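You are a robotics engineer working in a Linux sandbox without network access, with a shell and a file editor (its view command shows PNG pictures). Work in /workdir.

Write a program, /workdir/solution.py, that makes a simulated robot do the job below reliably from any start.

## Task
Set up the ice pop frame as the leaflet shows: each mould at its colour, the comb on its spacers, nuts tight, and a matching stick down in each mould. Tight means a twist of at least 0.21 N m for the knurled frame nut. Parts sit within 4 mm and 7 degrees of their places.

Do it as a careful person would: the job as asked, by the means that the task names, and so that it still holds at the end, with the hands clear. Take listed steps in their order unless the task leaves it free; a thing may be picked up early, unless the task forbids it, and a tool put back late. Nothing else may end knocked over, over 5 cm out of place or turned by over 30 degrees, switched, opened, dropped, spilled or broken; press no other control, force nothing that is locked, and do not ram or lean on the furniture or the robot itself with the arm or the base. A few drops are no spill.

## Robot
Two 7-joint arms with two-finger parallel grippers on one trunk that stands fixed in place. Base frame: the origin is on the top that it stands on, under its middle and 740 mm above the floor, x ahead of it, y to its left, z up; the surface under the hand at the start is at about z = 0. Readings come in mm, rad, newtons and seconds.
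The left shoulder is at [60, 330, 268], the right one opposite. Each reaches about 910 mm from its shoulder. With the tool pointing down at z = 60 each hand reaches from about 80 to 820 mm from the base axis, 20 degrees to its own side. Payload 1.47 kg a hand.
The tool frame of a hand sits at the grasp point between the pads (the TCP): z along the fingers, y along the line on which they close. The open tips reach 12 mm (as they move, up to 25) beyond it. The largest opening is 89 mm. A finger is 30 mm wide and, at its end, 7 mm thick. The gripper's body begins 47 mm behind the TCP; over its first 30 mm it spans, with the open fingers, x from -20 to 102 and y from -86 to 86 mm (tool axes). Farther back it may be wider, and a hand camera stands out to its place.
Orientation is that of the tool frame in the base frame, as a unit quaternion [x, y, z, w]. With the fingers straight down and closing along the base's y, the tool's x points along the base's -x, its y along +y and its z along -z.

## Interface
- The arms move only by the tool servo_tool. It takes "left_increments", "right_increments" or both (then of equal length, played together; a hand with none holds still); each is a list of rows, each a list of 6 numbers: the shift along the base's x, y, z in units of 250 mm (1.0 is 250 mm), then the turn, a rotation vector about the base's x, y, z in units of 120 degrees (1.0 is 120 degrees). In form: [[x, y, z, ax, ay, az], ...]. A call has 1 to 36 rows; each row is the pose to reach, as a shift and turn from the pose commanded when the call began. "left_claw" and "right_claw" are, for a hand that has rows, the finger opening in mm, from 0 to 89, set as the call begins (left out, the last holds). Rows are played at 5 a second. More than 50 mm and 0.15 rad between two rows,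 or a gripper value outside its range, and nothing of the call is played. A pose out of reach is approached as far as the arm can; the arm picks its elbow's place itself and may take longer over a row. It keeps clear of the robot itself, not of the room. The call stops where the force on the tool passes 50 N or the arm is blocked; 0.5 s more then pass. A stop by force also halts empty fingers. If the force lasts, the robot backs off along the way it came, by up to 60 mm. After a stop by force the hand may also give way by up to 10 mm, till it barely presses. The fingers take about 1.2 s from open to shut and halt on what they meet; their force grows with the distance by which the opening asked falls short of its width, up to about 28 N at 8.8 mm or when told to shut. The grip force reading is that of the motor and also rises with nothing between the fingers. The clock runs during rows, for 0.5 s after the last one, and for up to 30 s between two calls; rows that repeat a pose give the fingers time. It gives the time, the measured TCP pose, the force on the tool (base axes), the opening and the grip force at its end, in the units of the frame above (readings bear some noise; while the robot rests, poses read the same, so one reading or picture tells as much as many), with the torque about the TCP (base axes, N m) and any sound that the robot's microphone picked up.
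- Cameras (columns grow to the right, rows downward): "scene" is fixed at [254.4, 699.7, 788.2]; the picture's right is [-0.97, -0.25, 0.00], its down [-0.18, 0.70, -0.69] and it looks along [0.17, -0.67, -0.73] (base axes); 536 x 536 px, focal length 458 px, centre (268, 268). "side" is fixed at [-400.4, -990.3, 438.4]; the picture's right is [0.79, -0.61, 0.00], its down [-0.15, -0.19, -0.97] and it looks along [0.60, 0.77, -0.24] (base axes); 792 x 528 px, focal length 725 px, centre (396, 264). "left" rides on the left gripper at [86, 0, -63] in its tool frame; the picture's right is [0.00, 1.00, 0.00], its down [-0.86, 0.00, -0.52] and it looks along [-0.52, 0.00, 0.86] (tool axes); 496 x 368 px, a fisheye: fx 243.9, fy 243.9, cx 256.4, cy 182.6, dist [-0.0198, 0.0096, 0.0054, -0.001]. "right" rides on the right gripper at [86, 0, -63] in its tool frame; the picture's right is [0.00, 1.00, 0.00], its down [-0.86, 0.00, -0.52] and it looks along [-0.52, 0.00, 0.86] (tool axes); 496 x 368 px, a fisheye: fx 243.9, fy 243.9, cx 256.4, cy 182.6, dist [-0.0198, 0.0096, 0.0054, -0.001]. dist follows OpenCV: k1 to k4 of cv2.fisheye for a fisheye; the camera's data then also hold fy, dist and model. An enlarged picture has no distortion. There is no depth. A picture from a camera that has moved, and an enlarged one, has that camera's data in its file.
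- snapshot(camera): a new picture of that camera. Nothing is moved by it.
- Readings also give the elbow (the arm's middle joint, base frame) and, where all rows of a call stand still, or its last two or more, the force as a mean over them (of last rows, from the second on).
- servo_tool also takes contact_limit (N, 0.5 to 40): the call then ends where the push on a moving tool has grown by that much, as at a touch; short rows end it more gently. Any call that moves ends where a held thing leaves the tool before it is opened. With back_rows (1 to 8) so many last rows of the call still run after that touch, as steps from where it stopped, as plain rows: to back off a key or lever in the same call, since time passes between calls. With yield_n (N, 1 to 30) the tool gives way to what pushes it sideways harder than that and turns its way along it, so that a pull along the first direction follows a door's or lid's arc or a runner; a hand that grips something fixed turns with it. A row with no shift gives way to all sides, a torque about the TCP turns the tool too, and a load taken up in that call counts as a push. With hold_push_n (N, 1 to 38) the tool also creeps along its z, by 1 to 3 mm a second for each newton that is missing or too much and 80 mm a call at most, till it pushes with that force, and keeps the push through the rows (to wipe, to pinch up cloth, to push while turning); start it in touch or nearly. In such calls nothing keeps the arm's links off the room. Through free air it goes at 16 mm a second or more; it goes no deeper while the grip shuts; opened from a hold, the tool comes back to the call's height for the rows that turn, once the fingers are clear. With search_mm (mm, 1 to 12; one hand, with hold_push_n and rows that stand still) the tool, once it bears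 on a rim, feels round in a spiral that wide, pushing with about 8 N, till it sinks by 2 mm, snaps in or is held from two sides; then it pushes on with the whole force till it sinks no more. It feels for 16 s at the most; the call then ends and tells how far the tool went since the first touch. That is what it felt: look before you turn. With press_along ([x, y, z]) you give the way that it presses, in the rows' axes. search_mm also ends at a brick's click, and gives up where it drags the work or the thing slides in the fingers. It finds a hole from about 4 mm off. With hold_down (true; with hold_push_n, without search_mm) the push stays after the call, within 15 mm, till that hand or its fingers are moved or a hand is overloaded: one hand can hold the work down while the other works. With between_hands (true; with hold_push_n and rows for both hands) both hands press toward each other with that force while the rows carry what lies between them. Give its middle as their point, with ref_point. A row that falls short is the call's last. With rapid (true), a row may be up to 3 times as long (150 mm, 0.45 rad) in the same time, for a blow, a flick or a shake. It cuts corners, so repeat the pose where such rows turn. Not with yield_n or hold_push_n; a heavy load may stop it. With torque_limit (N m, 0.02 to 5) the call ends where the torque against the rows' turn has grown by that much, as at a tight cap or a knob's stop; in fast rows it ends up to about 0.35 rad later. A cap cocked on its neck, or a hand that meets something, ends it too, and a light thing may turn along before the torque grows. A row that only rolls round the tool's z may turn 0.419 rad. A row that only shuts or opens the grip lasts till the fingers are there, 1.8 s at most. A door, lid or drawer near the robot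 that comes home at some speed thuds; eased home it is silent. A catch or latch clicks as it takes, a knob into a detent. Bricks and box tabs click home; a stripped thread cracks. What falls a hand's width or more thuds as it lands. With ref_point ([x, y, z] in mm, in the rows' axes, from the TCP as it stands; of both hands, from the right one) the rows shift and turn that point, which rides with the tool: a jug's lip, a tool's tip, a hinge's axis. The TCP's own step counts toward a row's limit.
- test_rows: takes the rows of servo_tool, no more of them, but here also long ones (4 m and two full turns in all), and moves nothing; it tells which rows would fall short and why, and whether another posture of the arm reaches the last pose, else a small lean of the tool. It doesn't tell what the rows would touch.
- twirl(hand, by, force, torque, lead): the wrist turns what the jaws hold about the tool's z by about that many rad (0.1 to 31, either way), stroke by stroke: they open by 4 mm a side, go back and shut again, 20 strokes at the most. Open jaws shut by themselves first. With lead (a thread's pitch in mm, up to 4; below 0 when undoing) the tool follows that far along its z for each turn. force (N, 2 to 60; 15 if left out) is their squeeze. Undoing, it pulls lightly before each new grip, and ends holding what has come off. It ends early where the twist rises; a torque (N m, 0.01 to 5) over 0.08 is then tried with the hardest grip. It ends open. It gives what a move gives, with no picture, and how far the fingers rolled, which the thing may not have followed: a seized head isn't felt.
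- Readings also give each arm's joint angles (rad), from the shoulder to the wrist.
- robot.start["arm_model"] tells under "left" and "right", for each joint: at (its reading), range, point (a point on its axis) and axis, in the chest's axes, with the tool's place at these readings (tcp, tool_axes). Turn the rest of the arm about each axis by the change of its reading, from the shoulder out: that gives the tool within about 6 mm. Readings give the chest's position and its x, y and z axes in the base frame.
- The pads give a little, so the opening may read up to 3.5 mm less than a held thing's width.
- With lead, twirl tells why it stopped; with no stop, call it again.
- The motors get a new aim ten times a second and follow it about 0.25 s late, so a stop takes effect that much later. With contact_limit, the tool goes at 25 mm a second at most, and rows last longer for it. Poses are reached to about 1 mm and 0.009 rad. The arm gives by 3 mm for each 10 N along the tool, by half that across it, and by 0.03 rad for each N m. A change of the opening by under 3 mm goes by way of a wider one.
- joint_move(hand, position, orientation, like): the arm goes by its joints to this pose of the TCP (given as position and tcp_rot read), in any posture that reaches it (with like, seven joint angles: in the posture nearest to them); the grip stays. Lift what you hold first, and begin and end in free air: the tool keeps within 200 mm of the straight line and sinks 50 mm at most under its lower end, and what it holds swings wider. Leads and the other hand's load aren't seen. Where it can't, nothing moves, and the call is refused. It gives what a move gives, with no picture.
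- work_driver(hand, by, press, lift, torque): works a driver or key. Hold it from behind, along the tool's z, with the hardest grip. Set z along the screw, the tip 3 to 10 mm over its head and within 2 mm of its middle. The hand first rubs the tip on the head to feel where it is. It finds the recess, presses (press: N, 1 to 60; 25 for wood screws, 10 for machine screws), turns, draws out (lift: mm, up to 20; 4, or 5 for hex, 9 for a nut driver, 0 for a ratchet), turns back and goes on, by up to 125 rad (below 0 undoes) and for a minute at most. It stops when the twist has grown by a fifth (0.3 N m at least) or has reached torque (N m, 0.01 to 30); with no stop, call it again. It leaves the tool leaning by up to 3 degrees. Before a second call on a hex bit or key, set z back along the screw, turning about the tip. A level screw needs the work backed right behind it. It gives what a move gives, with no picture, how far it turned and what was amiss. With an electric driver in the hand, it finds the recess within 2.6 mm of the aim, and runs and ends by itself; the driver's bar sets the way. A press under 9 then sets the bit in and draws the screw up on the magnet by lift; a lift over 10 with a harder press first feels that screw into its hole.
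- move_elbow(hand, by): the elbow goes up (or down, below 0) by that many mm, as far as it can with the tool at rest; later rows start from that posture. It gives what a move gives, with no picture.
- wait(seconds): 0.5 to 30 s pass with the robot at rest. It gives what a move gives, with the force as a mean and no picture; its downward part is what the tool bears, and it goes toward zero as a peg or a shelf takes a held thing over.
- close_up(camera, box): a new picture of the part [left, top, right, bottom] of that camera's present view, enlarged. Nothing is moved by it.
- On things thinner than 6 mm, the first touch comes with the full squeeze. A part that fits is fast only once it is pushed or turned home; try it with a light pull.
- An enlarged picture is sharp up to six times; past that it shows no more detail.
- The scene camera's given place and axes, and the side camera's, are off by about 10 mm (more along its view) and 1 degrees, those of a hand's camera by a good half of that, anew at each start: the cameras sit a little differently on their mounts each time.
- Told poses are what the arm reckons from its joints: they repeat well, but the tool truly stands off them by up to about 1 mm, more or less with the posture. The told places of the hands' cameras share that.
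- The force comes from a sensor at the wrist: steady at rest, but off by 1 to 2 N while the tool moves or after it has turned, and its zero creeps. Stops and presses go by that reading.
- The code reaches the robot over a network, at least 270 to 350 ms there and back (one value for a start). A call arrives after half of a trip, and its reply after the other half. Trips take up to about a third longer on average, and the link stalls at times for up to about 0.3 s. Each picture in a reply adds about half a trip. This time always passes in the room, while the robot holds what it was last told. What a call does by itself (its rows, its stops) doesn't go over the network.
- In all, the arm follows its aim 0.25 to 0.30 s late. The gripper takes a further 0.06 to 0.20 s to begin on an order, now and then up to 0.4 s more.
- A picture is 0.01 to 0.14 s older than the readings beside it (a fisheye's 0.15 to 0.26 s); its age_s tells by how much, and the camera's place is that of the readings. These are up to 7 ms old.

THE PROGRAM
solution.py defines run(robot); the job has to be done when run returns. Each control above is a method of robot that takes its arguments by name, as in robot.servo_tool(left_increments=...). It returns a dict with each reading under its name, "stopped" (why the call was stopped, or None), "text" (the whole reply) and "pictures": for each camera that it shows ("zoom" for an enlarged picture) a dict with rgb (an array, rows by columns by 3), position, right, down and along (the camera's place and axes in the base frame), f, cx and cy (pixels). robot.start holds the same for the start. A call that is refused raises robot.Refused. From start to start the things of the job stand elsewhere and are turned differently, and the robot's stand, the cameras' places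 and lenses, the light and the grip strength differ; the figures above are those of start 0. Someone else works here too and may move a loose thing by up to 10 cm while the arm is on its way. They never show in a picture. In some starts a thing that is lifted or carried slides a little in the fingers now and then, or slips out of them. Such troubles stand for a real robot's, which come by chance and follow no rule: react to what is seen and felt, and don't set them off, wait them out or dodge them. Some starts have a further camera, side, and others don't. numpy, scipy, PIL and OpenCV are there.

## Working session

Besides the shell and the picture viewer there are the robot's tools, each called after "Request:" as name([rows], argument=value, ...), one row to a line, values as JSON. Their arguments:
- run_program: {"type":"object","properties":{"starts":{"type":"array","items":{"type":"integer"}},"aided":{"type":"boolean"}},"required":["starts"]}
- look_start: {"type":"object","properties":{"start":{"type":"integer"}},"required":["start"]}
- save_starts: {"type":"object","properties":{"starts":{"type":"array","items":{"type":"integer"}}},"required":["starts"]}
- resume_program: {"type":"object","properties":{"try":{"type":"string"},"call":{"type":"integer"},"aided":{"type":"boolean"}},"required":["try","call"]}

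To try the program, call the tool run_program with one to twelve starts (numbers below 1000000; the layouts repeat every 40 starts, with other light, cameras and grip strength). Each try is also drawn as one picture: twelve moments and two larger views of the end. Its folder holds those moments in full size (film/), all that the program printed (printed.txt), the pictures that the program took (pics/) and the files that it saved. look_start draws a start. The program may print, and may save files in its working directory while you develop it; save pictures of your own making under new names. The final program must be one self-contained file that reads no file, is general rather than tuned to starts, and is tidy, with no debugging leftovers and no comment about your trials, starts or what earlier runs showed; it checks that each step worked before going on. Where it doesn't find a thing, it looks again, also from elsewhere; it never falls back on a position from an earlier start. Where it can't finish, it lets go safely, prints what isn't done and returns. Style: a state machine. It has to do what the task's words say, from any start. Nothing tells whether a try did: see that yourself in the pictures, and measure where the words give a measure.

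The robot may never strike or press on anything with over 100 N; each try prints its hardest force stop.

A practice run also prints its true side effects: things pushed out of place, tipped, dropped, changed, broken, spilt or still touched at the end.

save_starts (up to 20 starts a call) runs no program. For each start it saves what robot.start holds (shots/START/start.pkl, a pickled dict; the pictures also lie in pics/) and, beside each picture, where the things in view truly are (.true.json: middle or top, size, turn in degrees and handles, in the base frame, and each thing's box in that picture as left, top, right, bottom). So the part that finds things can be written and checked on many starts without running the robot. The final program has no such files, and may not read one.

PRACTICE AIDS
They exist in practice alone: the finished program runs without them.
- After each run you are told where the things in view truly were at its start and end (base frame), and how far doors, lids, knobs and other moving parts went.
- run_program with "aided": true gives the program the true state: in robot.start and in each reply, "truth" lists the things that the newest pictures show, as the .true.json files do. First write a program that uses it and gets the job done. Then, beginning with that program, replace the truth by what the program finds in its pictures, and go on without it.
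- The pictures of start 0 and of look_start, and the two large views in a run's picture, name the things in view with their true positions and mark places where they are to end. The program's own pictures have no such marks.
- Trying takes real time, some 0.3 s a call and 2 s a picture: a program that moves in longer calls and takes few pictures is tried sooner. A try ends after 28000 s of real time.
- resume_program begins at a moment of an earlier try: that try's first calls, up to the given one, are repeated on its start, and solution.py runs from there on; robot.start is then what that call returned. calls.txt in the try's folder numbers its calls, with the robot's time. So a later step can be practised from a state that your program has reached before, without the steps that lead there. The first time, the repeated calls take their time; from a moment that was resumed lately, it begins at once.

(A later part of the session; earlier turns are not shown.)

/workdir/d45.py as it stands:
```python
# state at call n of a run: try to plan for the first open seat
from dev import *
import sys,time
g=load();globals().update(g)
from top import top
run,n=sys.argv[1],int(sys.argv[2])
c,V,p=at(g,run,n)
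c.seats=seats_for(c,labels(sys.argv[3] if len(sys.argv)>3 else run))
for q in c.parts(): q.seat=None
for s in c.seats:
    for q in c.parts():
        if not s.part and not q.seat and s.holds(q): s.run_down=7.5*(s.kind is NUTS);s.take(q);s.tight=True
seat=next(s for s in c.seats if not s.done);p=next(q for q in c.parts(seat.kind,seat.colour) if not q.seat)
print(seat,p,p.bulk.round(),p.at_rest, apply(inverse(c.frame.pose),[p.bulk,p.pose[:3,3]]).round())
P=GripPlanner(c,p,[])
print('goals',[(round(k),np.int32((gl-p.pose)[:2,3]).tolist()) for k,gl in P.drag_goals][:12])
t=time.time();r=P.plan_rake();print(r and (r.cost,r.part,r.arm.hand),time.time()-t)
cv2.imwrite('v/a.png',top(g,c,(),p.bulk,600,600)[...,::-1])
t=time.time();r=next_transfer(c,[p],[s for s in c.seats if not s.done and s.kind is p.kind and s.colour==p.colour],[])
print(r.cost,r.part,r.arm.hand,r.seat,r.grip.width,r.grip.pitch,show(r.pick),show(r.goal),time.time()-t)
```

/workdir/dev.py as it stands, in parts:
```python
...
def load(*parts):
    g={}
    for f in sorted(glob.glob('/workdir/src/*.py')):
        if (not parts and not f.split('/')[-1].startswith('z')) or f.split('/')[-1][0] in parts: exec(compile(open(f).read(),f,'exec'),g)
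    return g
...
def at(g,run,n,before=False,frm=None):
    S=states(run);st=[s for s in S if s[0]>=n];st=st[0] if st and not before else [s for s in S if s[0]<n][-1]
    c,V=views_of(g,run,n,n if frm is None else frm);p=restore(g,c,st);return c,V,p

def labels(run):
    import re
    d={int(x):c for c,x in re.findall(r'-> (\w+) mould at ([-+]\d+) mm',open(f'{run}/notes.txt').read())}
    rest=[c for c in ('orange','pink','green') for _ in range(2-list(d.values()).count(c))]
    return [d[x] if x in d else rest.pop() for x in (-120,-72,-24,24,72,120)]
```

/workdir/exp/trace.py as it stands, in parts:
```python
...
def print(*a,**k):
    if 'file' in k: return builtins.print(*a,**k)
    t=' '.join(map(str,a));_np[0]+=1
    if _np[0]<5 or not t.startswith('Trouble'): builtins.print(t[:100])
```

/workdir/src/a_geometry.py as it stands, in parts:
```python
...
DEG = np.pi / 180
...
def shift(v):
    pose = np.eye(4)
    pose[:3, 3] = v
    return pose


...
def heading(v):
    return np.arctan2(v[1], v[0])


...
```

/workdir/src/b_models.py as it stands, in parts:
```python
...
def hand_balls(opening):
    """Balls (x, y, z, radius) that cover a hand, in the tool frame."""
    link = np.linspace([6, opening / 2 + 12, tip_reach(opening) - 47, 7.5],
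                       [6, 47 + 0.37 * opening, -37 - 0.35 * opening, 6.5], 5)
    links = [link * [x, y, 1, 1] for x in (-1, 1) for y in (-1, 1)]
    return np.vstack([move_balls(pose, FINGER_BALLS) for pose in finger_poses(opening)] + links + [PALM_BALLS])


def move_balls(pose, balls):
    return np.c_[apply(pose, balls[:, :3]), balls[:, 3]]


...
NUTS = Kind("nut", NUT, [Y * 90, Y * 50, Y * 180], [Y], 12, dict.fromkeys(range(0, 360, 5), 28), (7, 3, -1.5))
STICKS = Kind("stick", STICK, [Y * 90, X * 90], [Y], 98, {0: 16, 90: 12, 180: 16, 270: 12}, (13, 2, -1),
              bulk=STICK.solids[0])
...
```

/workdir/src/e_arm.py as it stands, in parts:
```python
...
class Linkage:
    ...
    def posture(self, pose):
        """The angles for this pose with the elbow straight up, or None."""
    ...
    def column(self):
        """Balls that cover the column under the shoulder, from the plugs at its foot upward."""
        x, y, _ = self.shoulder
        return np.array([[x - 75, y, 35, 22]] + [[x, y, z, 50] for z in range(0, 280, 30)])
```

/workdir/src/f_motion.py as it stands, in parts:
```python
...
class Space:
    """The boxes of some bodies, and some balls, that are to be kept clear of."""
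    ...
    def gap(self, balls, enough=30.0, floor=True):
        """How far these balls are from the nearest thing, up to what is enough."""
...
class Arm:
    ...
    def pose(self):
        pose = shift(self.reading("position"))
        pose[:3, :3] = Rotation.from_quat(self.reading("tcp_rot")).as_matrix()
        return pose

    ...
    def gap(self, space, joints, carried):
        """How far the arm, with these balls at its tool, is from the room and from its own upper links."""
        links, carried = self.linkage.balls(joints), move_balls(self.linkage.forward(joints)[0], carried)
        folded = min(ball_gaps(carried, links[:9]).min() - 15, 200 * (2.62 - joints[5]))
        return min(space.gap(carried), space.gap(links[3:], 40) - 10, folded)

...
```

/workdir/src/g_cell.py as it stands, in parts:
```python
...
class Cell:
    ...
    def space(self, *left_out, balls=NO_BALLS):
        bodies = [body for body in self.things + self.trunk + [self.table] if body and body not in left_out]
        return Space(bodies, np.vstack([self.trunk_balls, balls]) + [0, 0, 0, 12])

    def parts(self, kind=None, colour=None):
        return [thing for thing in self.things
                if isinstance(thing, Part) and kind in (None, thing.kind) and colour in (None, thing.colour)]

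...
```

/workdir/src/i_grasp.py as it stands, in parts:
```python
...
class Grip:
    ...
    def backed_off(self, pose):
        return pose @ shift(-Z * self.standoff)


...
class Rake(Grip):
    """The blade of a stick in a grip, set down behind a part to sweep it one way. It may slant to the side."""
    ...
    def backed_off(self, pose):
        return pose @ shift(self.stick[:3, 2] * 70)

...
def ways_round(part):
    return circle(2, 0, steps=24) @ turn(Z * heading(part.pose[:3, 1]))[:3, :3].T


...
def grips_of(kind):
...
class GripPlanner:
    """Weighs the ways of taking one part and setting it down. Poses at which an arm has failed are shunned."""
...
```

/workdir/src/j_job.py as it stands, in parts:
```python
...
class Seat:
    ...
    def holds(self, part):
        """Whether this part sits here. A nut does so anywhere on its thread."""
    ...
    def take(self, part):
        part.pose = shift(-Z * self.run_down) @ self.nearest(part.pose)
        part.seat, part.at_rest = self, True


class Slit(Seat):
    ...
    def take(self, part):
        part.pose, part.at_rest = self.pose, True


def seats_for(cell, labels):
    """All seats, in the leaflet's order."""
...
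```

View /workdir/v/a.png

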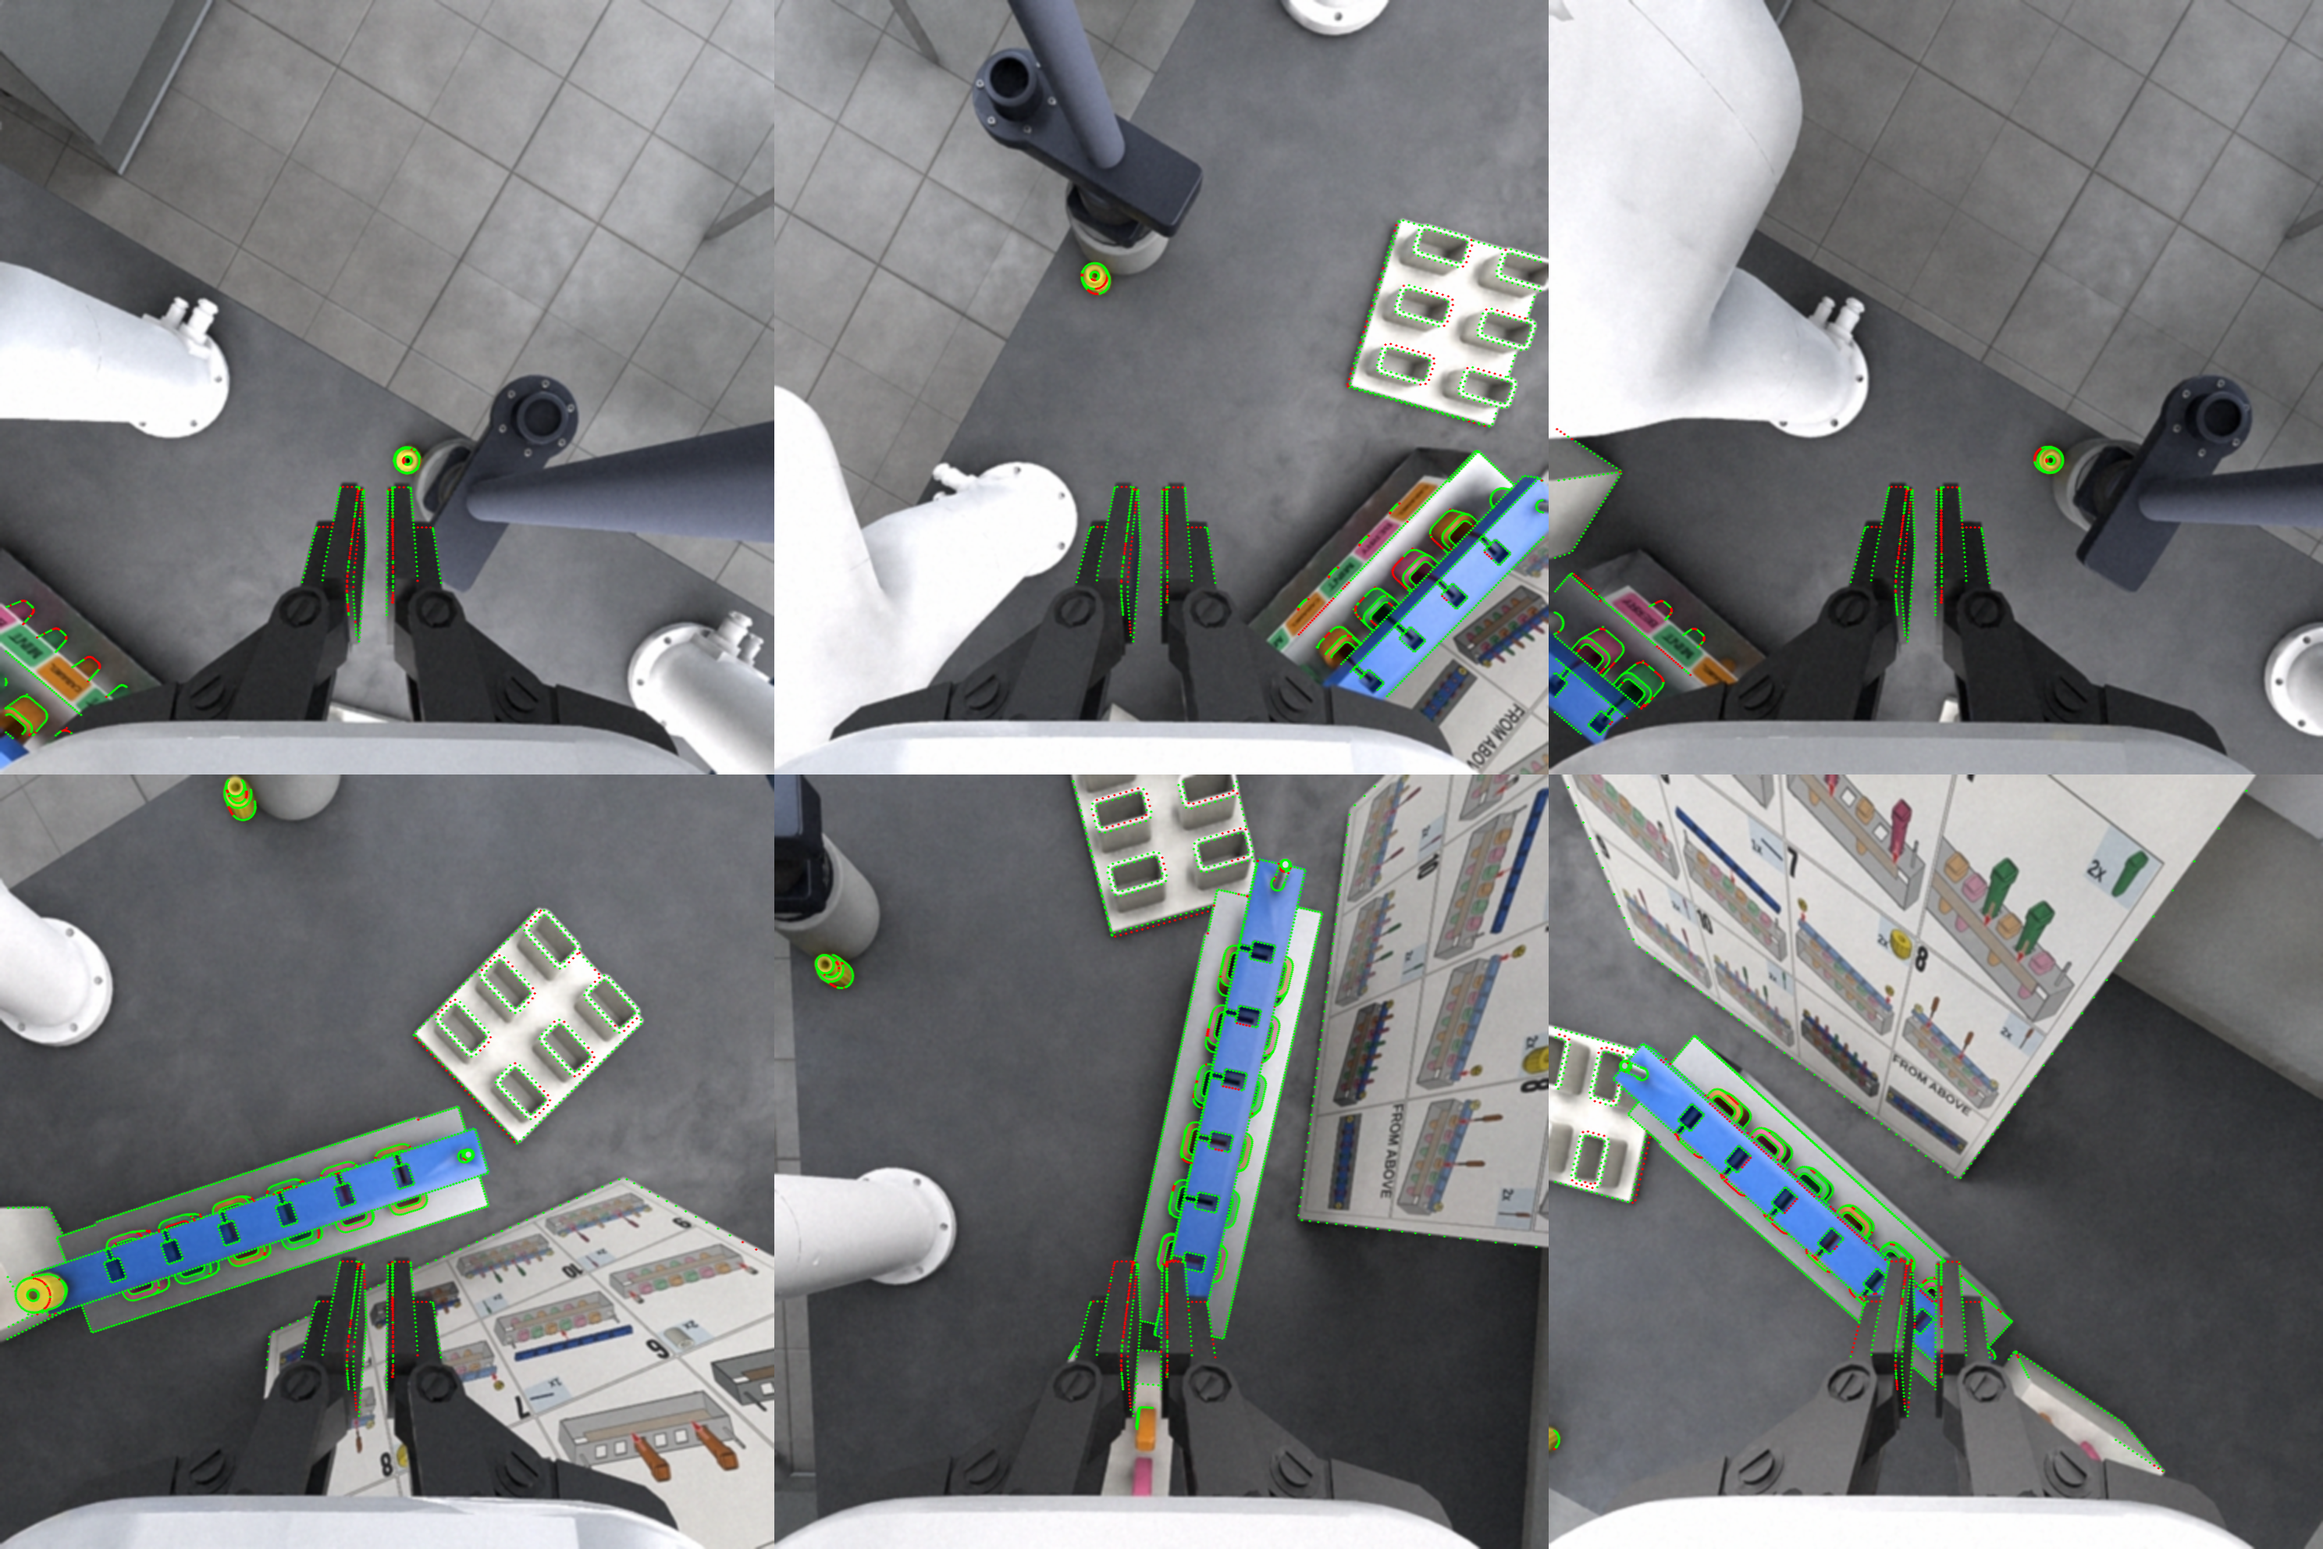

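```bash
cd /workdir && timeout 500 python3 d45.py runs/044_start359 323 2>&1 | tail -8; cat src/g_cell.py
```

```text
None 0.9160351753234863
Traceback (most recent call last):
  File "/workdir/d45.py", line 19, in <module>
    t=time.time();r=next_transfer(c,[p],[s for s in c.seats if not s.done and s.kind is p.kind and s.colour==p.colour],[])
                    ~~~~~~~~~~~~~^^^^^^^^^^^^^^^^^^^^^^^^^^^^^^^^^^^^^^^^^^^^^^^^^^^^^^^^^^^^^^^^^^^^^^^^^^^^^^^^^^^^^^^^^
  File "/workdir/src/j_job.py", line 109, in next_transfer
    raise Trouble(f"the {parts[0]} can't be gripped as it seems to lie")
Trouble: the yellow nut can't be gripped as it seems to lie


# ---------------------------------------------------------------- the robot and what it knows of the room

class Cell:
    """The robot, and the things that it has found."""

    def __init__(self, robot):
        self.robot = robot
        self.readings = dict(robot.start)
        self.arms = [Arm(self, hand) for hand in HANDS]
        self.trunk = [Body(STAND, np.eye(4))] + [Body(COLUMN, flat(*arm.linkage.shoulder[:2], 0)) for arm in self.arms]
        self.trunk_balls = np.vstack([STAND_BALLS] + [arm.linkage.column() for arm in self.arms])
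        self.table = self.frame = None
        self.things, self.seats = [], []

    def call(self, name, **arguments):
        try:
            reply = getattr(self.robot, name)(**arguments)
        except self.robot.Refused as refusal:
            raise Trouble(f"{name} was refused: {refusal}") from None
        self.readings.update(reply)
        for arm in self.arms:
            if arm.load:
                arm.load.pose = arm.pose @ arm.load_in_tool
        return reply

    def space(self, *left_out, balls=NO_BALLS):
        bodies = [body for body in self.things + self.trunk + [self.table] if body and body not in left_out]
        return Space(bodies, np.vstack([self.trunk_balls, balls]) + [0, 0, 0, 12])

    def parts(self, kind=None, colour=None):
        return [thing for thing in self.things
                if isinstance(thing, Part) and kind in (None, thing.kind) and colour in (None, thing.colour)]

    @property
    def riders(self):
        """The parts that sit in the frame."""
        return [part for part in self.parts() if part.seat]

    def table_points(self):
        steps = [np.linspace(-side / 2 + 50, side / 2 - 50, int(side / 70)) for side in TABLE_SIZE]
        points = apply(self.table.pose, [[x, y, 15] for x, y in itertools.product(*steps)])
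        return points[distance.cdist(points, [arm.linkage.shoulder for arm in self.arms]).min(1) < 850]

    def go_to_see(self, points, far, earlier=(), arms=None, pitches=(28,)):
        """Takes a camera to where it adds most to the earlier views of these points. Returns its arm."""
        points, options = np.array(points, float), []
        sights = [(unit(view.eye - points), view.holds(view.project(points)), view.shows(points, self.things), view)
                  for view in earlier]
        aims = points[::max(1, len(points) // 25)]
        for arm, aim, yaw, pitch in itertools.product(arms or self.arms, aims, np.arange(0, 360, 30) * DEG, pitches):
            camera = pointing_down(yaw, pitch * DEG) @ CAMERA
            camera[:3, 3] = aim - far * camera[:3, 2]
            local = apply(inverse(camera), points)
            worth = 1.0 * np.all(np.abs(local[:, :2] / local[:, 2:] + [0, 0.3]) < [0.9, 0.55], axis=1)
            for leaflet in (thing for thing in self.things if thing.shape is LEAFLET):
                worth *= 1 - 0.9 * leaflet.hides(camera[:3, 3], points)
            for ray, in_field, shown, view in sights:
                alike = np.exp(12 * (np.sum(unit(camera[:3, 3] - points) * ray, axis=1) - 1))
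                worth *= (1 - 0.45 * shown) * (1 - 0.7 * alike * in_field)
                if view.mount is arm.mount:
                    worth *= 1 - 0.2 * max(0, view.told[:3, 0] @ camera[:3, 0]) ** 2
            tool = camera @ inverse(CAMERA)
            effort = arm.effort(tool)
            crowded = ball_gaps(move_balls(tool, PALM_BALLS), arm.other.linkage.balls(arm.other.joints)).min() < 120
            options.append((worth.sum() / (7 + effort + 3 * crowded), arm, tool))
        space = self.space(*[arm.load for arm in self.arms])
        for _, arm, tool in sorted(options, key=lambda option: -option[0]):
            joints = arm.linkage.posture(tool)
            if joints is not None and arm.gap(space, joints, arm.carried_balls()) > 25:
                with contextlib.suppress(NoWay):
                    arm.travel(tool)
                    return arm
        raise NoWay("no camera can get a view of it")
```

View /workdir/v/a.png

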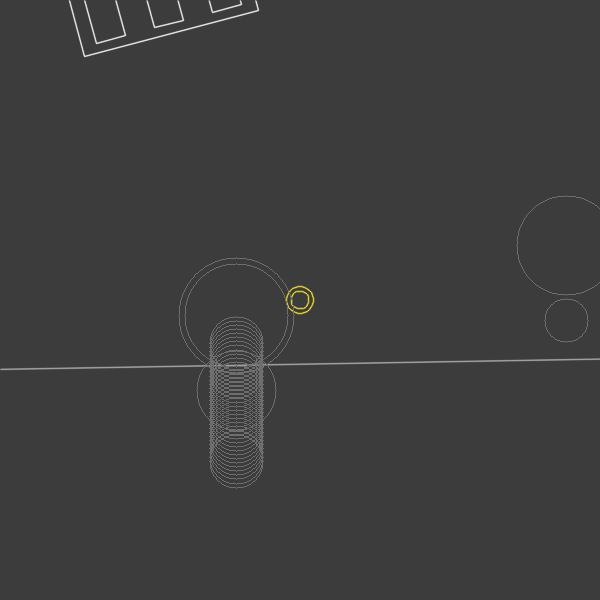

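```bash
cd /workdir && timeout 500 python3 d45.py runs/044_start359 323 2>&1 | head -4 | cut -c1-600; grep -n "STAND" src/*.py | head; sed -n 1,200p src/e_arm.py
```

```text
yellow nut at -170 mm yellow nut [  5. -64.   9.] True [[ -83. -420.    9.]
 [ -83. -420.    0.]]
goals [(4, [29, -29]), (5, [20, -36]), (5, [-11, -40]), (5, [-27, -46]), (5, [-14, -52]), (5, [0, -53]), (5, [13, -52]), (5, [26, -46]), (5, [37, -38]), (5, [46, -27]), (5, [52, -14]), (5, [-38, -37])]
None 0.9594118595123291
src/b_models.py:84:STAND = Shape([Solid(circle(104, 0, (-10, 0)), circle(104, 45, (-10, 0))), block(190, 60, 45, 100, (-40, 0)),
src/f_motion.py:6:STAND_BALLS = np.array([[-10, 0, 25, 58], [-10, 0, 70, 52], [-85, 0, 85, 40]]
src/f_motion.py:153:        balls = np.vstack([self.linkage.balls(self.joints), self.other.balls(self.other.joints), STAND_BALLS[9:]])
src/g_cell.py:12:        self.trunk = [Body(STAND, np.eye(4))] + [Body(COLUMN, flat(*arm.linkage.shoulder[:2], 0)) for arm in self.arms]
src/g_cell.py:13:        self.trunk_balls = np.vstack([STAND_BALLS] + [arm.linkage.column() for arm in self.arms])
src/h_lookout.py:23:        balls = np.vstack([arm.balls(arm.linkage.told) for arm in cell.arms] + [STAND_BALLS[:3]])


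# ---------------------------------------------------------------- the arms' kinematics

class Linkage:
    """One arm's joints: where they put the tool and the links, and which angles reach a pose."""

    def __init__(self, model, chest):
        self.told = np.array(model["at"])
        self.low, self.high = np.array(model["range"]).T
        self.points = apply(chest, model["point"])
        self.axes = unit(np.array(model["axis"]) @ chest[:3, :3].T)
        self.tool = shift(apply(chest, model["tcp"]))
        self.tool[:3, :3] = Rotation.from_matrix(chest[:3, :3] @ np.array(model["tool_axes"]).T).as_matrix()
        self.cross = np.array([np.cross(np.eye(3), axis) for axis in self.axes])
        self.shoulder = self.points[0]
        self.sense = np.sign(self.axes[0, 2])

    def forward(self, joints):
        """The tool's pose, and a point on and the direction of each joint's axis."""
        change = (joints - self.told)[:, None, None]
        steps = np.tile(np.eye(4), (7, 1, 1))
        steps[:, :3, :3] += np.sin(change) * self.cross + (1 - np.cos(change)) * self.cross @ self.cross
        steps[:, :3, 3] = self.points - np.einsum("kij,kj->ki", steps[:, :3, :3], self.points)
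        links = np.array(list(itertools.accumulate(steps, np.matmul)))
        points = np.einsum("kij,kj->ki", links[:, :3, :3], self.points) + links[:, :3, 3]
        return links[-1] @ self.tool, points, np.einsum("kij,kj->ki", links[:, :3, :3], self.axes)

    def follow(self, joints, pose, swivel=1.0):
        """The angles that reach this pose by the least change, or None. Without swivel the elbow keeps its side."""
        share = np.array([1, 1, swivel, 1, 1, 1, 1])
        for _ in range(25):
            tool, points, axes = self.forward(joints)
            error = np.r_[(pose[:3, 3] - tool[:3, 3]) / 300, cv2.Rodrigues(pose[:3, :3] @ tool[:3, :3].T)[0][:, 0]]
            if np.abs(error).max() < 1e-3:
                inside = np.all((joints > self.low + 0.04) & (joints < self.high - 0.04))
                return joints if inside and norm(points[4] - points[1]) < 643 else None
            rates = np.r_[np.cross(axes, tool[:3, 3] - points).T / 300, axes.T] * share
            step = share * (rates.T @ np.linalg.solve(rates @ rates.T + 5e-4 * np.eye(6), error))
            joints = joints + step * min(1, 0.5 / np.abs(step).max())
        return None

    def posture(self, pose):
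        """The angles for this pose with the elbow straight up, or None."""
        out = apply(pose, [0, 0, -247]) - self.shoulder
        if not 140 < norm(out) < 725:
            return None
        far = norm(out[:2])
        shoulder, elbow = np.interp(far, [190, 400, 720], [-1.1, 0, 1.1]), np.interp(far, [190, 400, 720], [3, 2.4, 0.8])
        joints = np.array([self.sense * heading(out), shoulder, 0, elbow, 0, np.pi - shoulder - elbow, 0])
        rest = self.forward(joints)[0][:3, :3].T @ pose[:3, :3]
        joints[6] = self.sense * np.arctan2(rest[1, 0] - rest[0, 1], rest[0, 0] + rest[1, 1])
        joints = self.follow(joints, pose, swivel=0.0)
        return joints if joints is not None and np.all(np.abs(joints[4:]) < [2.2, 2.45, 2.85]) else None

    def balls(self, joints):
        """Balls that cover the moving links, from the upper arm to the wrist."""
        _, p, a = self.forward(joints)
        _, side, up, elbow, out, wrist, _ = a * self.sense
        return np.array([[*centre, radius] for centre, radius in [
            (p[1] + 70 * side, 55), (p[1] + 70 * up + 70 * side, 52), (p[1] + 135 * up + 45 * side, 58),
            (p[1] + 190 * up, 52), (p[2] - 50 * up - 45 * elbow, 58), (p[3], 52), (p[3] - 72 * elbow, 55),
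            (p[4] - 290 * out - 60 * elbow, 55), (p[4] - 235 * out - 25 * elbow, 55), (p[4] - 180 * out, 48),
            (p[4] - 125 * out - 35 * wrist, 48), (p[4] - 65 * out - 65 * wrist, 42), (p[4] - 60 * wrist, 45),
            (p[4], 48)]])

    def column(self):
        """Balls that cover the column under the shoulder, from the plugs at its foot upward."""
        x, y, _ = self.shoulder
        return np.array([[x - 75, y, 35, 22]] + [[x, y, z, 50] for z in range(0, 280, 30)])
```

```bash
cd /workdir && sed -n 1,75p src/f_motion.py; sed -n 80,92p src/b_models.py; cat > d70.py <<'E'
from dev import *
import sys,time,collections
g=load();globals().update(g)
run,n=sys.argv[1],int(sys.argv[2])
c,V,p=at(g,run,n)
c.seats=seats_for(c,labels(run))
for q in c.parts(): q.seat=None
for s in c.seats:
    for q in c.parts():
        if not s.part and not q.seat and s.holds(q): s.run_down=7.5*(s.kind is NUTS);s.take(q);s.tight=True
seat=next(s for s in c.seats if not s.done);p=next(q for q in c.parts(seat.kind,seat.colour) if not q.seat)
P=GripPlanner(c,p,[])
print(len(P.drag_goals), sorted({round(heading((gl-p.pose)[:3,3])/DEG) for k,gl in P.drag_goals}))
def why(P,arm,grip,pose):
    balls = hand_balls(grip.opening)
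    for back,hand in [(0,balls),(25,balls)]:
        if P.space.gap(move_balls(pose @ shift(-Z * back), hand), 5) < 1: return 'hand'
    if isinstance(grip, Rake) and P.blade_space.gap(move_balls(pose, grip.blade), 5) < 1.5: return 'blade'
    for place in [shift(Z * 8) @ pose, grip.backed_off(pose)]:
        j=arm.linkage.posture(place)
        if j is None: return 'ik'
        if arm.gap(P.space,j,balls)<1: return 'arm'
    return 'ok'
for grip in grips_of(STICKS):
    if grip.is_coaxial and grip.cost<3:
        print(grip.width,grip.cost)
        for way in ways_round(p):
            print(round(heading(way)/DEG),[[why(P,arm,(r:=Rake(p,grip,way,s)),p.pose@r.in_part) for s in range(-60,61,15)] for arm in c.arms[1:]])
        break
E
python3 d70.py runs/044_start359 323
```

```text
# ---------------------------------------------------------------- moving

CAMERA = shift([86, 0, -63]) @ turn(Y * -31.1 * DEG) @ turn(Z * np.pi / 2)
STAND_BALLS = np.array([[-10, 0, 25, 58], [-10, 0, 70, 52], [-85, 0, 85, 40]]
                       + [[-22 - 0.135 * z, 0, z, 27] for z in range(120, 1000, 30)])
JOINT_LEVERS = np.array([450, 500, 300, 400, 200, 270, 100])
OPEN = 89.0


class Trouble(Exception):
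    """A step did not go as planned."""


class NoWay(Trouble):
    """An arm can't get to a pose."""


@functools.cache
def pointing_down(yaw, pitch=0.0):
    """The tool's axes with its x, the camera's side, toward yaw. Pitch lifts that side."""
    return turn(Z * yaw) @ turn(X * np.pi) @ turn(Y * pitch)


def blend(start, goal, share):
    return shift(share * (goal - start)[:3, 3]) @ about(start[:3, 3], share * turn_between(start, goal)) @ start


def between(start, goal, step=45.0):
    """Poses along the straight way from start to goal, at most a row apart."""
    count = int(max(norm((goal - start)[:3, 3]) / step, norm(turn_between(start, goal)) / 0.13)) + 1
    return [blend(start, goal, k / count) for k in range(1, count + 1)]


def ball_gaps(balls, others):
    return (distance.cdist(balls[:, :3], others[:, :3]) - others[:, 3]).min(1, initial=np.inf) - balls[:, 3]


class Space:
    """The boxes of some bodies, and some balls, that are to be kept clear of."""

    def __init__(self, bodies, balls=NO_BALLS):
        boxes = [(inverse(body.pose @ pose), half, corner) for body in bodies for pose, half, corner in body.shape.boxes]
        boxes.append((shift(Z * 500), np.array([5000, 5000, 500]), 0))
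        self.backs, self.halves, self.corners = map(np.array, zip(*boxes))
        self.balls = balls

    def box_gaps(self, points, which):
        backs, corners = self.backs[which], self.corners[which][:, None]
        out = np.abs(points @ backs[:, :3, :3].transpose(0, 2, 1) + backs[:, None, :3, 3]) - self.halves[which][:, None]
        x, y, z = out[..., 0] + corners, out[..., 1] + corners, out[..., 2]
        side = np.hypot(np.maximum(x, 0), np.maximum(y, 0)) + np.minimum(np.maximum(x, y), 0) - corners
        return np.hypot(np.maximum(side, 0), np.maximum(z, 0)) + np.minimum(np.maximum(side, z), 0)

    def gap(self, balls, enough=30.0, floor=True):
        """How far these balls are from the nearest thing, up to what is enough."""
        middle = balls[:, :3].mean(0, keepdims=True)
        spread = np.max(norm(balls[:, :3] - middle) + balls[:, 3])
        near = self.box_gaps(middle, slice(None))[:, 0] < spread + enough
        near[-1] &= floor
        to_boxes = (self.box_gaps(balls[:, :3], near) - balls[:, 3]).min(initial=enough)
        return min(to_boxes, ball_gaps(balls, self.balls).min())

    def way_out(self, balls, way=Z):
        """The shift along this way after which these balls are clear."""
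        return way * next((far for far in range(0, 130, 5) if self.gap(balls + [*way * far, 0]) > 12), 130)


class Arm:
    """One arm with its hand and camera."""

    def __init__(self, cell, hand):
        self.cell, self.hand = cell, hand
        chest = shift(cell.readings["chest position"])

COLUMN = Shape([Solid(circle(127, 0), circle(127, 8)), Solid(circle(104, 8), circle(94, 50), circle(94, 310)),
                block(50, 60, 15, 60, (-72, 0))], spacing=50,
               boxes=[box(130, 130, 0, 30, corner=65), box(141, 141, 27, 98, corner=8), box(130, 130, 98, 260, corner=25)])
STAND = Shape([Solid(circle(104, 0, (-10, 0)), circle(104, 45, (-10, 0))), block(190, 60, 45, 100, (-40, 0)),
               Solid(circle(44, 100, (-35, 0)), circle(44, 300, (-62, 0)))], spacing=50)


def finger_poses(opening):
    return [turn(Z * side) @ shift([0, opening / 2, tip_reach(opening)]) for side in (0, np.pi)]


NO_BALLS = np.zeros((0, 4))
89 [-165, -150, -135, -120, -105, -90, -75, -60, -45, -30, -15, 0, 15]
16 0.0
-120 [['blade', 'blade', 'blade', 'hand', 'hand', 'hand', 'hand', 'hand', 'hand']]
-105 [['blade', 'blade', 'blade', 'hand', 'hand', 'hand', 'hand', 'hand', 'hand']]
-90 [['blade', 'blade', 'hand', 'hand', 'hand', 'hand', 'hand', 'hand', 'hand']]
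-75 [['blade', 'hand', 'hand', 'hand', 'hand', 'hand', 'hand', 'hand', 'blade']]
-60 [['hand', 'hand', 'hand', 'hand', 'hand', 'hand', 'hand', 'blade', 'blade']]
-45 [['hand', 'hand', 'hand', 'hand', 'hand', 'hand', 'blade', 'blade', 'blade']]
-30 [['hand', 'hand', 'hand', 'hand', 'hand', 'hand', 'blade', 'blade', 'blade']]
-15 [['hand', 'hand', 'hand', 'hand', 'hand', 'blade', 'blade', 'blade', 'hand']]
0 [['hand', 'hand', 'hand', 'hand', 'hand', 'blade', 'blade', 'hand', 'hand']]
15 [['hand', 'hand', 'hand', 'hand', 'hand', 'blade', 'hand', 'hand', 'hand']]
30 [['hand', 'hand', 'hand', 'hand', 'hand', 'blade', 'blade', 'hand', 'hand']]
45 [['hand', 'hand', 'hand', 'hand', 'hand', 'ik', 'ik', 'ik', 'hand']]
60 [['hand', 'hand', 'hand', 'hand', 'hand', 'ok', 'ik', 'ik', 'ok']]
75 [['hand', 'hand', 'hand', 'hand', 'ok', 'ok', 'ok', 'ok', 'ok']]
90 [['hand', 'hand', 'hand', 'hand', 'hand', 'ok', 'ok', 'ok', 'ok']]
105 [['ok', 'hand', 'hand', 'hand', 'hand', 'ok', 'ok', 'ok', 'ok']]
120 [['ok', 'ok', 'ok', 'hand', 'hand', 'hand', 'ok', 'ok', 'ok']]
135 [['ik', 'ok', 'ok', 'hand', 'hand', 'hand', 'hand', 'hand', 'ok']]
150 [['ik', 'ik', 'ik', 'ok', 'hand', 'hand', 'hand', 'hand', 'hand']]
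165 [['hand', 'hand', 'ik', 'ik', 'hand', 'hand', 'hand', 'hand', 'hand']]
180 [['hand', 'hand', 'blade', 'blade', 'hand', 'hand', 'hand', 'hand', 'hand']]
-165 [['hand', 'hand', 'blade', 'blade', 'hand', 'hand', 'hand', 'hand', 'hand']]
-150 [['hand', 'hand', 'blade', 'blade', 'hand', 'hand', 'hand', 'hand', 'hand']]
-135 [['blade', 'blade', 'blade', 'blade', 'hand', 'hand', 'hand', 'hand', 'hand']]
```

```bash
cd /workdir && python3 - <<'E'
import re
s=open('d70.py').read()
s=s.replace("print(len(P.drag_goals)","P.blade_space=Space([b for b in c.things+[c.table,c.trunk[0]] if b is not p], np.vstack([a.linkage.column() for a in c.arms])+[0,0,0,12])\nprint(len(P.drag_goals)")
s=s.replace("        break\n","")
s=s.replace("for way in ways_round(p):","for way in [w for w in ways_round(p) if -50<heading(w)/DEG<35 or abs(heading(w)/DEG)>140]:")
open('d70.py','w').write(s)
E
python3 d70.py runs/044_start359 323; sed -n 1,80p src/b_models.py
```

```text
89 [-165, -150, -135, -120, -105, -90, -75, -60, -45, -30, -15, 0, 15]
16 0.0
-45 [['hand', 'hand', 'hand', 'hand', 'hand', 'hand', 'ok', 'ok', 'ik']]
-30 [['hand', 'hand', 'hand', 'hand', 'hand', 'hand', 'ik', 'ok', 'ik']]
-15 [['hand', 'hand', 'hand', 'hand', 'hand', 'ok', 'ik', 'ik', 'hand']]
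0 [['hand', 'hand', 'hand', 'hand', 'hand', 'ik', 'ik', 'hand', 'hand']]
15 [['hand', 'hand', 'hand', 'hand', 'hand', 'ik', 'hand', 'hand', 'hand']]
30 [['hand', 'hand', 'hand', 'hand', 'hand', 'ik', 'ik', 'hand', 'hand']]
150 [['ik', 'ik', 'ik', 'ok', 'hand', 'hand', 'hand', 'hand', 'hand']]
165 [['hand', 'hand', 'ik', 'ik', 'hand', 'hand', 'hand', 'hand', 'hand']]
180 [['hand', 'hand', 'ik', 'ik', 'hand', 'hand', 'hand', 'hand', 'hand']]
-165 [['hand', 'hand', 'ik', 'ik', 'hand', 'hand', 'hand', 'hand', 'hand']]
-150 [['hand', 'hand', 'ik', 'ik', 'hand', 'hand', 'hand', 'hand', 'hand']]
12 2.0
-45 [['hand', 'hand', 'hand', 'hand', 'hand', 'hand', 'ok', 'ok', 'ik']]
-30 [['hand', 'hand', 'hand', 'hand', 'hand', 'hand', 'ok', 'ok', 'ik']]
-15 [['hand', 'hand', 'hand', 'hand', 'hand', 'hand', 'ik', 'ik', 'ik']]
0 [['hand', 'hand', 'hand', 'hand', 'hand', 'hand', 'ik', 'hand', 'hand']]
15 [['hand', 'hand', 'hand', 'hand', 'hand', 'hand', 'hand', 'hand', 'hand']]
30 [['hand', 'hand', 'hand', 'hand', 'hand', 'hand', 'ik', 'hand', 'hand']]
150 [['hand', 'ik', 'ik', 'ok', 'hand', 'hand', 'hand', 'hand', 'hand']]
165 [['hand', 'hand', 'ik', 'ik', 'hand', 'hand', 'hand', 'hand', 'hand']]
180 [['hand', 'hand', 'ik', 'ik', 'hand', 'hand', 'hand', 'hand', 'hand']]
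-165 [['hand', 'hand', 'ik', 'ik', 'hand', 'hand', 'hand', 'hand', 'hand']]
-150 [['hand', 'hand', 'ik', 'ik', 'hand', 'hand', 'hand', 'hand', 'hand']]
16 0.0
-45 [['hand', 'hand', 'hand', 'hand', 'hand', 'hand', 'ok', 'ok', 'ik']]
-30 [['hand', 'hand', 'hand', 'hand', 'hand', 'hand', 'ok', 'ok', 'ik']]
-15 [['hand', 'hand', 'hand', 'hand', 'hand', 'ok', 'ik', 'ik', 'ik']]
0 [['hand', 'hand', 'hand', 'hand', 'hand', 'ik', 'ik', 'hand', 'hand']]
15 [['hand', 'hand', 'hand', 'hand', 'hand', 'ik', 'hand', 'hand', 'hand']]
30 [['hand', 'hand', 'hand', 'hand', 'hand', 'ik', 'ik', 'hand', 'hand']]
150 [['hand', 'ik', 'ik', 'ok', 'hand', 'hand', 'hand', 'hand', 'hand']]
165 [['hand', 'hand', 'ik', 'ik', 'hand', 'hand', 'hand', 'hand', 'hand']]
180 [['hand', 'hand', 'ik', 'ik', 'hand', 'hand', 'hand', 'hand', 'hand']]
-165 [['hand', 'hand', 'ik', 'ik', 'hand', 'hand', 'hand', 'hand', 'hand']]
-150 [['hand', 'hand', 'ik', 'ik', 'hand', 'hand', 'hand', 'hand', 'hand']]
12 2.0
-45 [['hand', 'hand', 'hand', 'hand', 'hand', 'hand', 'ok', 'ok', 'hand']]
-30 [['hand', 'hand', 'hand', 'hand', 'hand', 'hand', 'ok', 'ok', 'hand']]
-15 [['hand', 'hand', 'hand', 'hand', 'hand', 'ok', 'ik', 'ik', 'hand']]
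0 [['hand', 'hand', 'hand', 'hand', 'hand', 'ik', 'ik', 'hand', 'hand']]
15 [['hand', 'hand', 'hand', 'hand', 'hand', 'ik', 'hand', 'hand', 'hand']]
30 [['hand', 'hand', 'hand', 'hand', 'hand', 'ik', 'ik', 'hand', 'hand']]
150 [['ik', 'ik', 'ik', 'ok', 'hand', 'hand', 'hand', 'hand', 'hand']]
165 [['hand', 'hand', 'ik', 'ik', 'hand', 'hand', 'hand', 'hand', 'hand']]
180 [['hand', 'hand', 'ik', 'ik', 'hand', 'hand', 'hand', 'hand', 'hand']]
-165 [['hand', 'hand', 'ik', 'ik', 'hand', 'hand', 'hand', 'hand', 'hand']]
-150 [['hand', 'hand', 'ik', 'hand', 'hand', 'hand', 'hand', 'hand', 'hand']]


# ---------------------------------------------------------------- the things of the job

SLOTS = (np.arange(6) - 2.5) * 48
STUDS = (-170.0, 170.0)
PLATE_TOP, STUD_TOP = 80.0, 130.0
RIM_FOOT, MOULD_TOP = 70.0, 84.0
SPACER_TOP, COMB_TOP, NUT_TOP = 22.0, 12.0, 18.0
BLADE_TOP, STICK_TOP = 71.0, 116.0
CUPS = [(60 * i, 43 * j) for i in (-1, 0, 1) for j in (-1, 1)]
TABLE_SIZE = np.array([812.0, 1287.0])

FRAME = Shape(
    [block(372, 90, 77, PLATE_TOP), block(296, 3, 54, PLATE_TOP + 0.4, (0, -45.5), drawn=False)]
    + [block(3, 90, 0, 77, (x, 0), drawn=False) for x in (-184.5, 184.5)]
    + [block(372, 90, 0, 4, drawn=False)]
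    + [Solid(circle(7.9, PLATE_TOP, (x, 0)), circle(7.9, STUD_TOP - 0.9, (x, 0)), circle(6.1, STUD_TOP, (x, 0)))
       for x in STUDS],
    [(np.array([[-148, -47, PLATE_TOP], [148, -47, PLATE_TOP]]), np.array([Z, -Z]))]
    + [(oblong(27.6, 51.6, PLATE_TOP, at=(x, 0)), Z) for x in SLOTS]
    + [(oblong(27.6, 51.6, 77, at=(x, 0)), np.array([-Y, X, Y, -X])) for x in SLOTS],
    spacing=2.5,
    boxes=[box(372, 92, 0, PLATE_TOP, (0, -1))] + [box(8, 8, PLATE_TOP, STUD_TOP, (x, 0), 4) for x in STUDS])
MOULD = Shape(
    [Solid(oblong(32, 56, RIM_FOOT, 8), oblong(32, 56, MOULD_TOP, 8)),
     Solid(oblong(19, 43, 0, 6), oblong(26, 50, RIM_FOOT, 7))],
    [(oblong(21.6, 45.6, MOULD_TOP, 4), Z)],
    boxes=[box(32, 56, RIM_FOOT, MOULD_TOP, corner=8), box(24, 48, 0, RIM_FOOT, corner=6)])
SPACER = Shape(
    [Solid(circle(20, 0), circle(20, SPACER_TOP))], [(circle(11.6, SPACER_TOP), Z), (circle(11.6, 0), -Z)],
    spacing=1.5, boxes=[box(20, 20, 0, SPACER_TOP, corner=10)])
COMB = Shape(
    [block(368, 36, 0, COMB_TOP)],
    [(oblong(13, 17, COMB_TOP, at=(x, 0)), Z) for x in SLOTS] + [(circle(9.5, COMB_TOP, (x, 0)), Z) for x in STUDS]
    + [(oblong(4, 9.5, COMB_TOP, at=(x, -13.25)), Z) for x in SLOTS],
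    spacing=2.5, boxes=[box(368, 36, 0, COMB_TOP)])
NUT = Shape(
    [Solid(circle(27.2, 6), circle(27.2, NUT_TOP - 1.5), circle(26, NUT_TOP)), Solid(circle(18, 0), circle(18, 6))],
    [(circle(8.4, NUT_TOP), Z)],
    spacing=1.6, boxes=[box(28, 28, 6, NUT_TOP, corner=14), box(18, 18, 0, 6, corner=9)])
STICK = Shape(
    [Solid(oblong(12.2, 16.4, BLADE_TOP, 3, steps=2), oblong(12.2, 16.4, STICK_TOP - 4.6, 3, steps=2),
           oblong(8.2, 12.2, STICK_TOP, 3, steps=2)),
     Solid(oblong(1.2, 7.6, 0), oblong(2.5, 9.8, 6), oblong(2.5, 9.8, BLADE_TOP))],
    spacing=1.5, boxes=[box(12, 16, BLADE_TOP, STICK_TOP, corner=3), box(3, 10, 0, BLADE_TOP)])
RACK = Shape(
    [block(180, 160, 0, 5.5)] + [block(30, 54, 5.5, 29, at, drawn=False) for at in CUPS],
    [(oblong(sx, sy, 29, corner, at, 1), Z) for at in CUPS for sx, sy, corner in ((23, 47, 3), (30.4, 54.6, 4))],
    spacing=6, boxes=[box(180, 160, 0, 6)] + [box(31, 55, 0, 29, at, 5) for at in CUPS])
HOLDER = Shape([block(150, 110, 0, 74)], spacing=5, boxes=[box(151, 111, 0, 75)])
LEAFLET = Shape(
    [Solid(oblong(420, 2, 6), oblong(420, 2, 264, at=(0, 152))), block(420, 195, 0, 3, (0, 97), drawn=False)],
    spacing=10,
    boxes=[box(424, 20, 0, 305, (0, 7), pose=turn(X * -30.5 * DEG)), box(424, 200, 0, 5, (0, 98)),
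           box(270, 60, 0, 305, (0, 27), pose=turn(X * -30.5 * DEG)), box(270, 100, 0, 170, (0, 150))])
TABLE = Shape(
    [block(*TABLE_SIZE, -1, 0)], spacing=8,
    boxes=[box(1000, 5000, 0, 3000, (TABLE_SIZE[0] / 2 + 505, 0)),
           box(1000, 5000, 100, 3000, (TABLE_SIZE[0] / 2 + 465, 0)),
           box(900, 1000, 0, 180, (0, TABLE_SIZE[1] / 2 + 650)),
           box(5000, 1000, 0, 3000, (0, -TABLE_SIZE[1] / 2 - 750))])


def tip_reach(opening):
    """How far the finger tips reach beyond the TCP."""
    return np.sqrt(55 ** 2 - ((opening - 18) / 2) ** 2) - 30


def finger_layer(width, start, end, inner, outer, corner, drawn=True):
    rings = [oblong(width, end - start, depth, corner, (0, (start + end) / 2), 3) for depth in (inner, outer)]
    return Solid(*[apply(turn(X * -np.pi / 2), ring) for ring in rings], drawn=drawn)


FINGER = Shape([finger_layer(29, 0.7, 40, 0, 1.5, 4.5), finger_layer(30, 0, 40, 1.5, 7.3, 4.5),
                finger_layer(16, 10, 55, 7.3, 13.8, 6)], spacing=1.5)
KNUCKLE = Shape([Solid(oblong(28, 60, -85, at=(0, 14)), oblong(28, 52, -66, at=(0, 18)),
                       oblong(28, 18, -39, at=(0, 7)))], spacing=50)
PALM = Shape([Solid(oblong(66, 90, -135), oblong(44, 100, -47))], spacing=50)
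```

```bash
cd /workdir && grep -n "trunk" src/*.py | cut -c1-190; cat ed.py mkres.py | head -60
```

```text
src/f_motion.py:154:        return View(picture, self.mount, hand + [Body(PALM, tool)] + self.cell.trunk, balls)
src/g_cell.py:12:        self.trunk = [Body(STAND, np.eye(4))] + [Body(COLUMN, flat(*arm.linkage.shoulder[:2], 0)) for arm in self.arms]
src/g_cell.py:13:        self.trunk_balls = np.vstack([STAND_BALLS] + [arm.linkage.column() for arm in self.arms])
src/g_cell.py:29:        bodies = [body for body in self.things + self.trunk + [self.table] if body and body not in left_out]
src/g_cell.py:30:        return Space(bodies, np.vstack([self.trunk_balls, balls]) + [0, 0, 0, 12])
src/i_grasp.py:150:        self.space, self.blade_space = cell.space(part, *left_out), cell.space(part, *cell.trunk)
src/i_grasp.py:178:        to_trunk = ball_gaps(hand, self.cell.trunk_balls).min()
src/i_grasp.py:182:        return np.square(max(0, 9 - gap) / 2) + max(0, 40 - to_trunk) / 3 + max(0, 110 - to_other) / 12 + failures
import glob
def sub(old,new,count=1):
    hits=[f for f in sorted(glob.glob('/workdir/src/*.py')) if old in open(f).read()]
    assert len(hits)==1,(hits,old[:70]);s=open(hits[0]).read();assert s.count(old)==count,(s.count(old),old[:70])
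    open(hits[0],'w').write(s.replace(old,new))
def span(a,b,new):
    hits=[f for f in sorted(glob.glob('/workdir/src/*.py')) if a in open(f).read()]
    assert len(hits)==1,(hits,a);s=open(hits[0]).read();assert s.count(a)==1,a
    i=s.index(a);j=len(s) if b is None else s.index(b,i+len(a));open(hits[0],'w').write(s[:i]+new+s[j:])
# mkres.py RUN n : writes exp/res.py, which restores the knowledge that the run had at its state ending with call n
from dev import *
import sys,base64,zlib
run,n=sys.argv[1],int(sys.argv[2]);L=readlog(run);st=[s for s in states(run) if s[0]<=n][-1]
cur={}
for e in L:
    if e[0]<=n and isinstance(e[3],dict): cur.update(e[3])
cur['pictures']=L[0][3]['pictures']
def plain(x):
    if isinstance(x,(np.ndarray,np.generic)): return x.tolist()
    if isinstance(x,dict): return {k:plain(v) for k,v in x.items()}
    if isinstance(x,(list,tuple)): return [plain(v) for v in x]
    return x
print('state',st[0],st[1],'t',cur['t'])
open('exp/res.py','w').write('''
_ST=%r
_CUR=%r
def resumed(robot):
    global _SF
    _SF=open('states.pkl','wb')
    r=Logged(robot);r.start=dict(_CUR,**{k:v for k,v in robot.start.items() if k!='pictures'})
    for p in r.start['pictures'].values(): p['rgb']=np.zeros((368,496,3),np.uint8)
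    r.f.seek(0);r.f.truncate();r.put('start',{},r.start)
    job=Job(r);c=job.cell;K={k.shape:k for k,_,_ in PARTS}
    for name,col,pose,rest,seat in _ST[2]:
        sh=globals()[name];pose=np.array(pose)
        if sh in K: b=Part(K[sh],col,pose);b.at_rest=rest
        else: b=Body(sh,pose,col)
        if name=='TABLE': c.table=b
        else: c.things.append(b)
        if name=='FRAME': c.frame=b
    for a,m in zip(c.arms,_ST[3]): a.mount.pose=np.array(m)
    c.seats=seats_for(c,%r)
    for seat, part in itertools.product(c.seats, c.parts()):
        if not seat.part and not part.seat and seat.holds(part):
            if seat.kind is NUTS: seat.run_down=seat.pose[2,3]-part.pose[2,3];seat.tight=seat.run_down>7
            seat.take(part)
    c.seats=c.seats[:%d]
    return job
def run(robot):
    job=resumed(robot);job.survey=job.choose
    try: job.run()
    finally: print('t',LOG.t,'calls',LOG.n)
'''%(plain(st),plain(cur),labels(run),int((sys.argv+[99])[3])))
```

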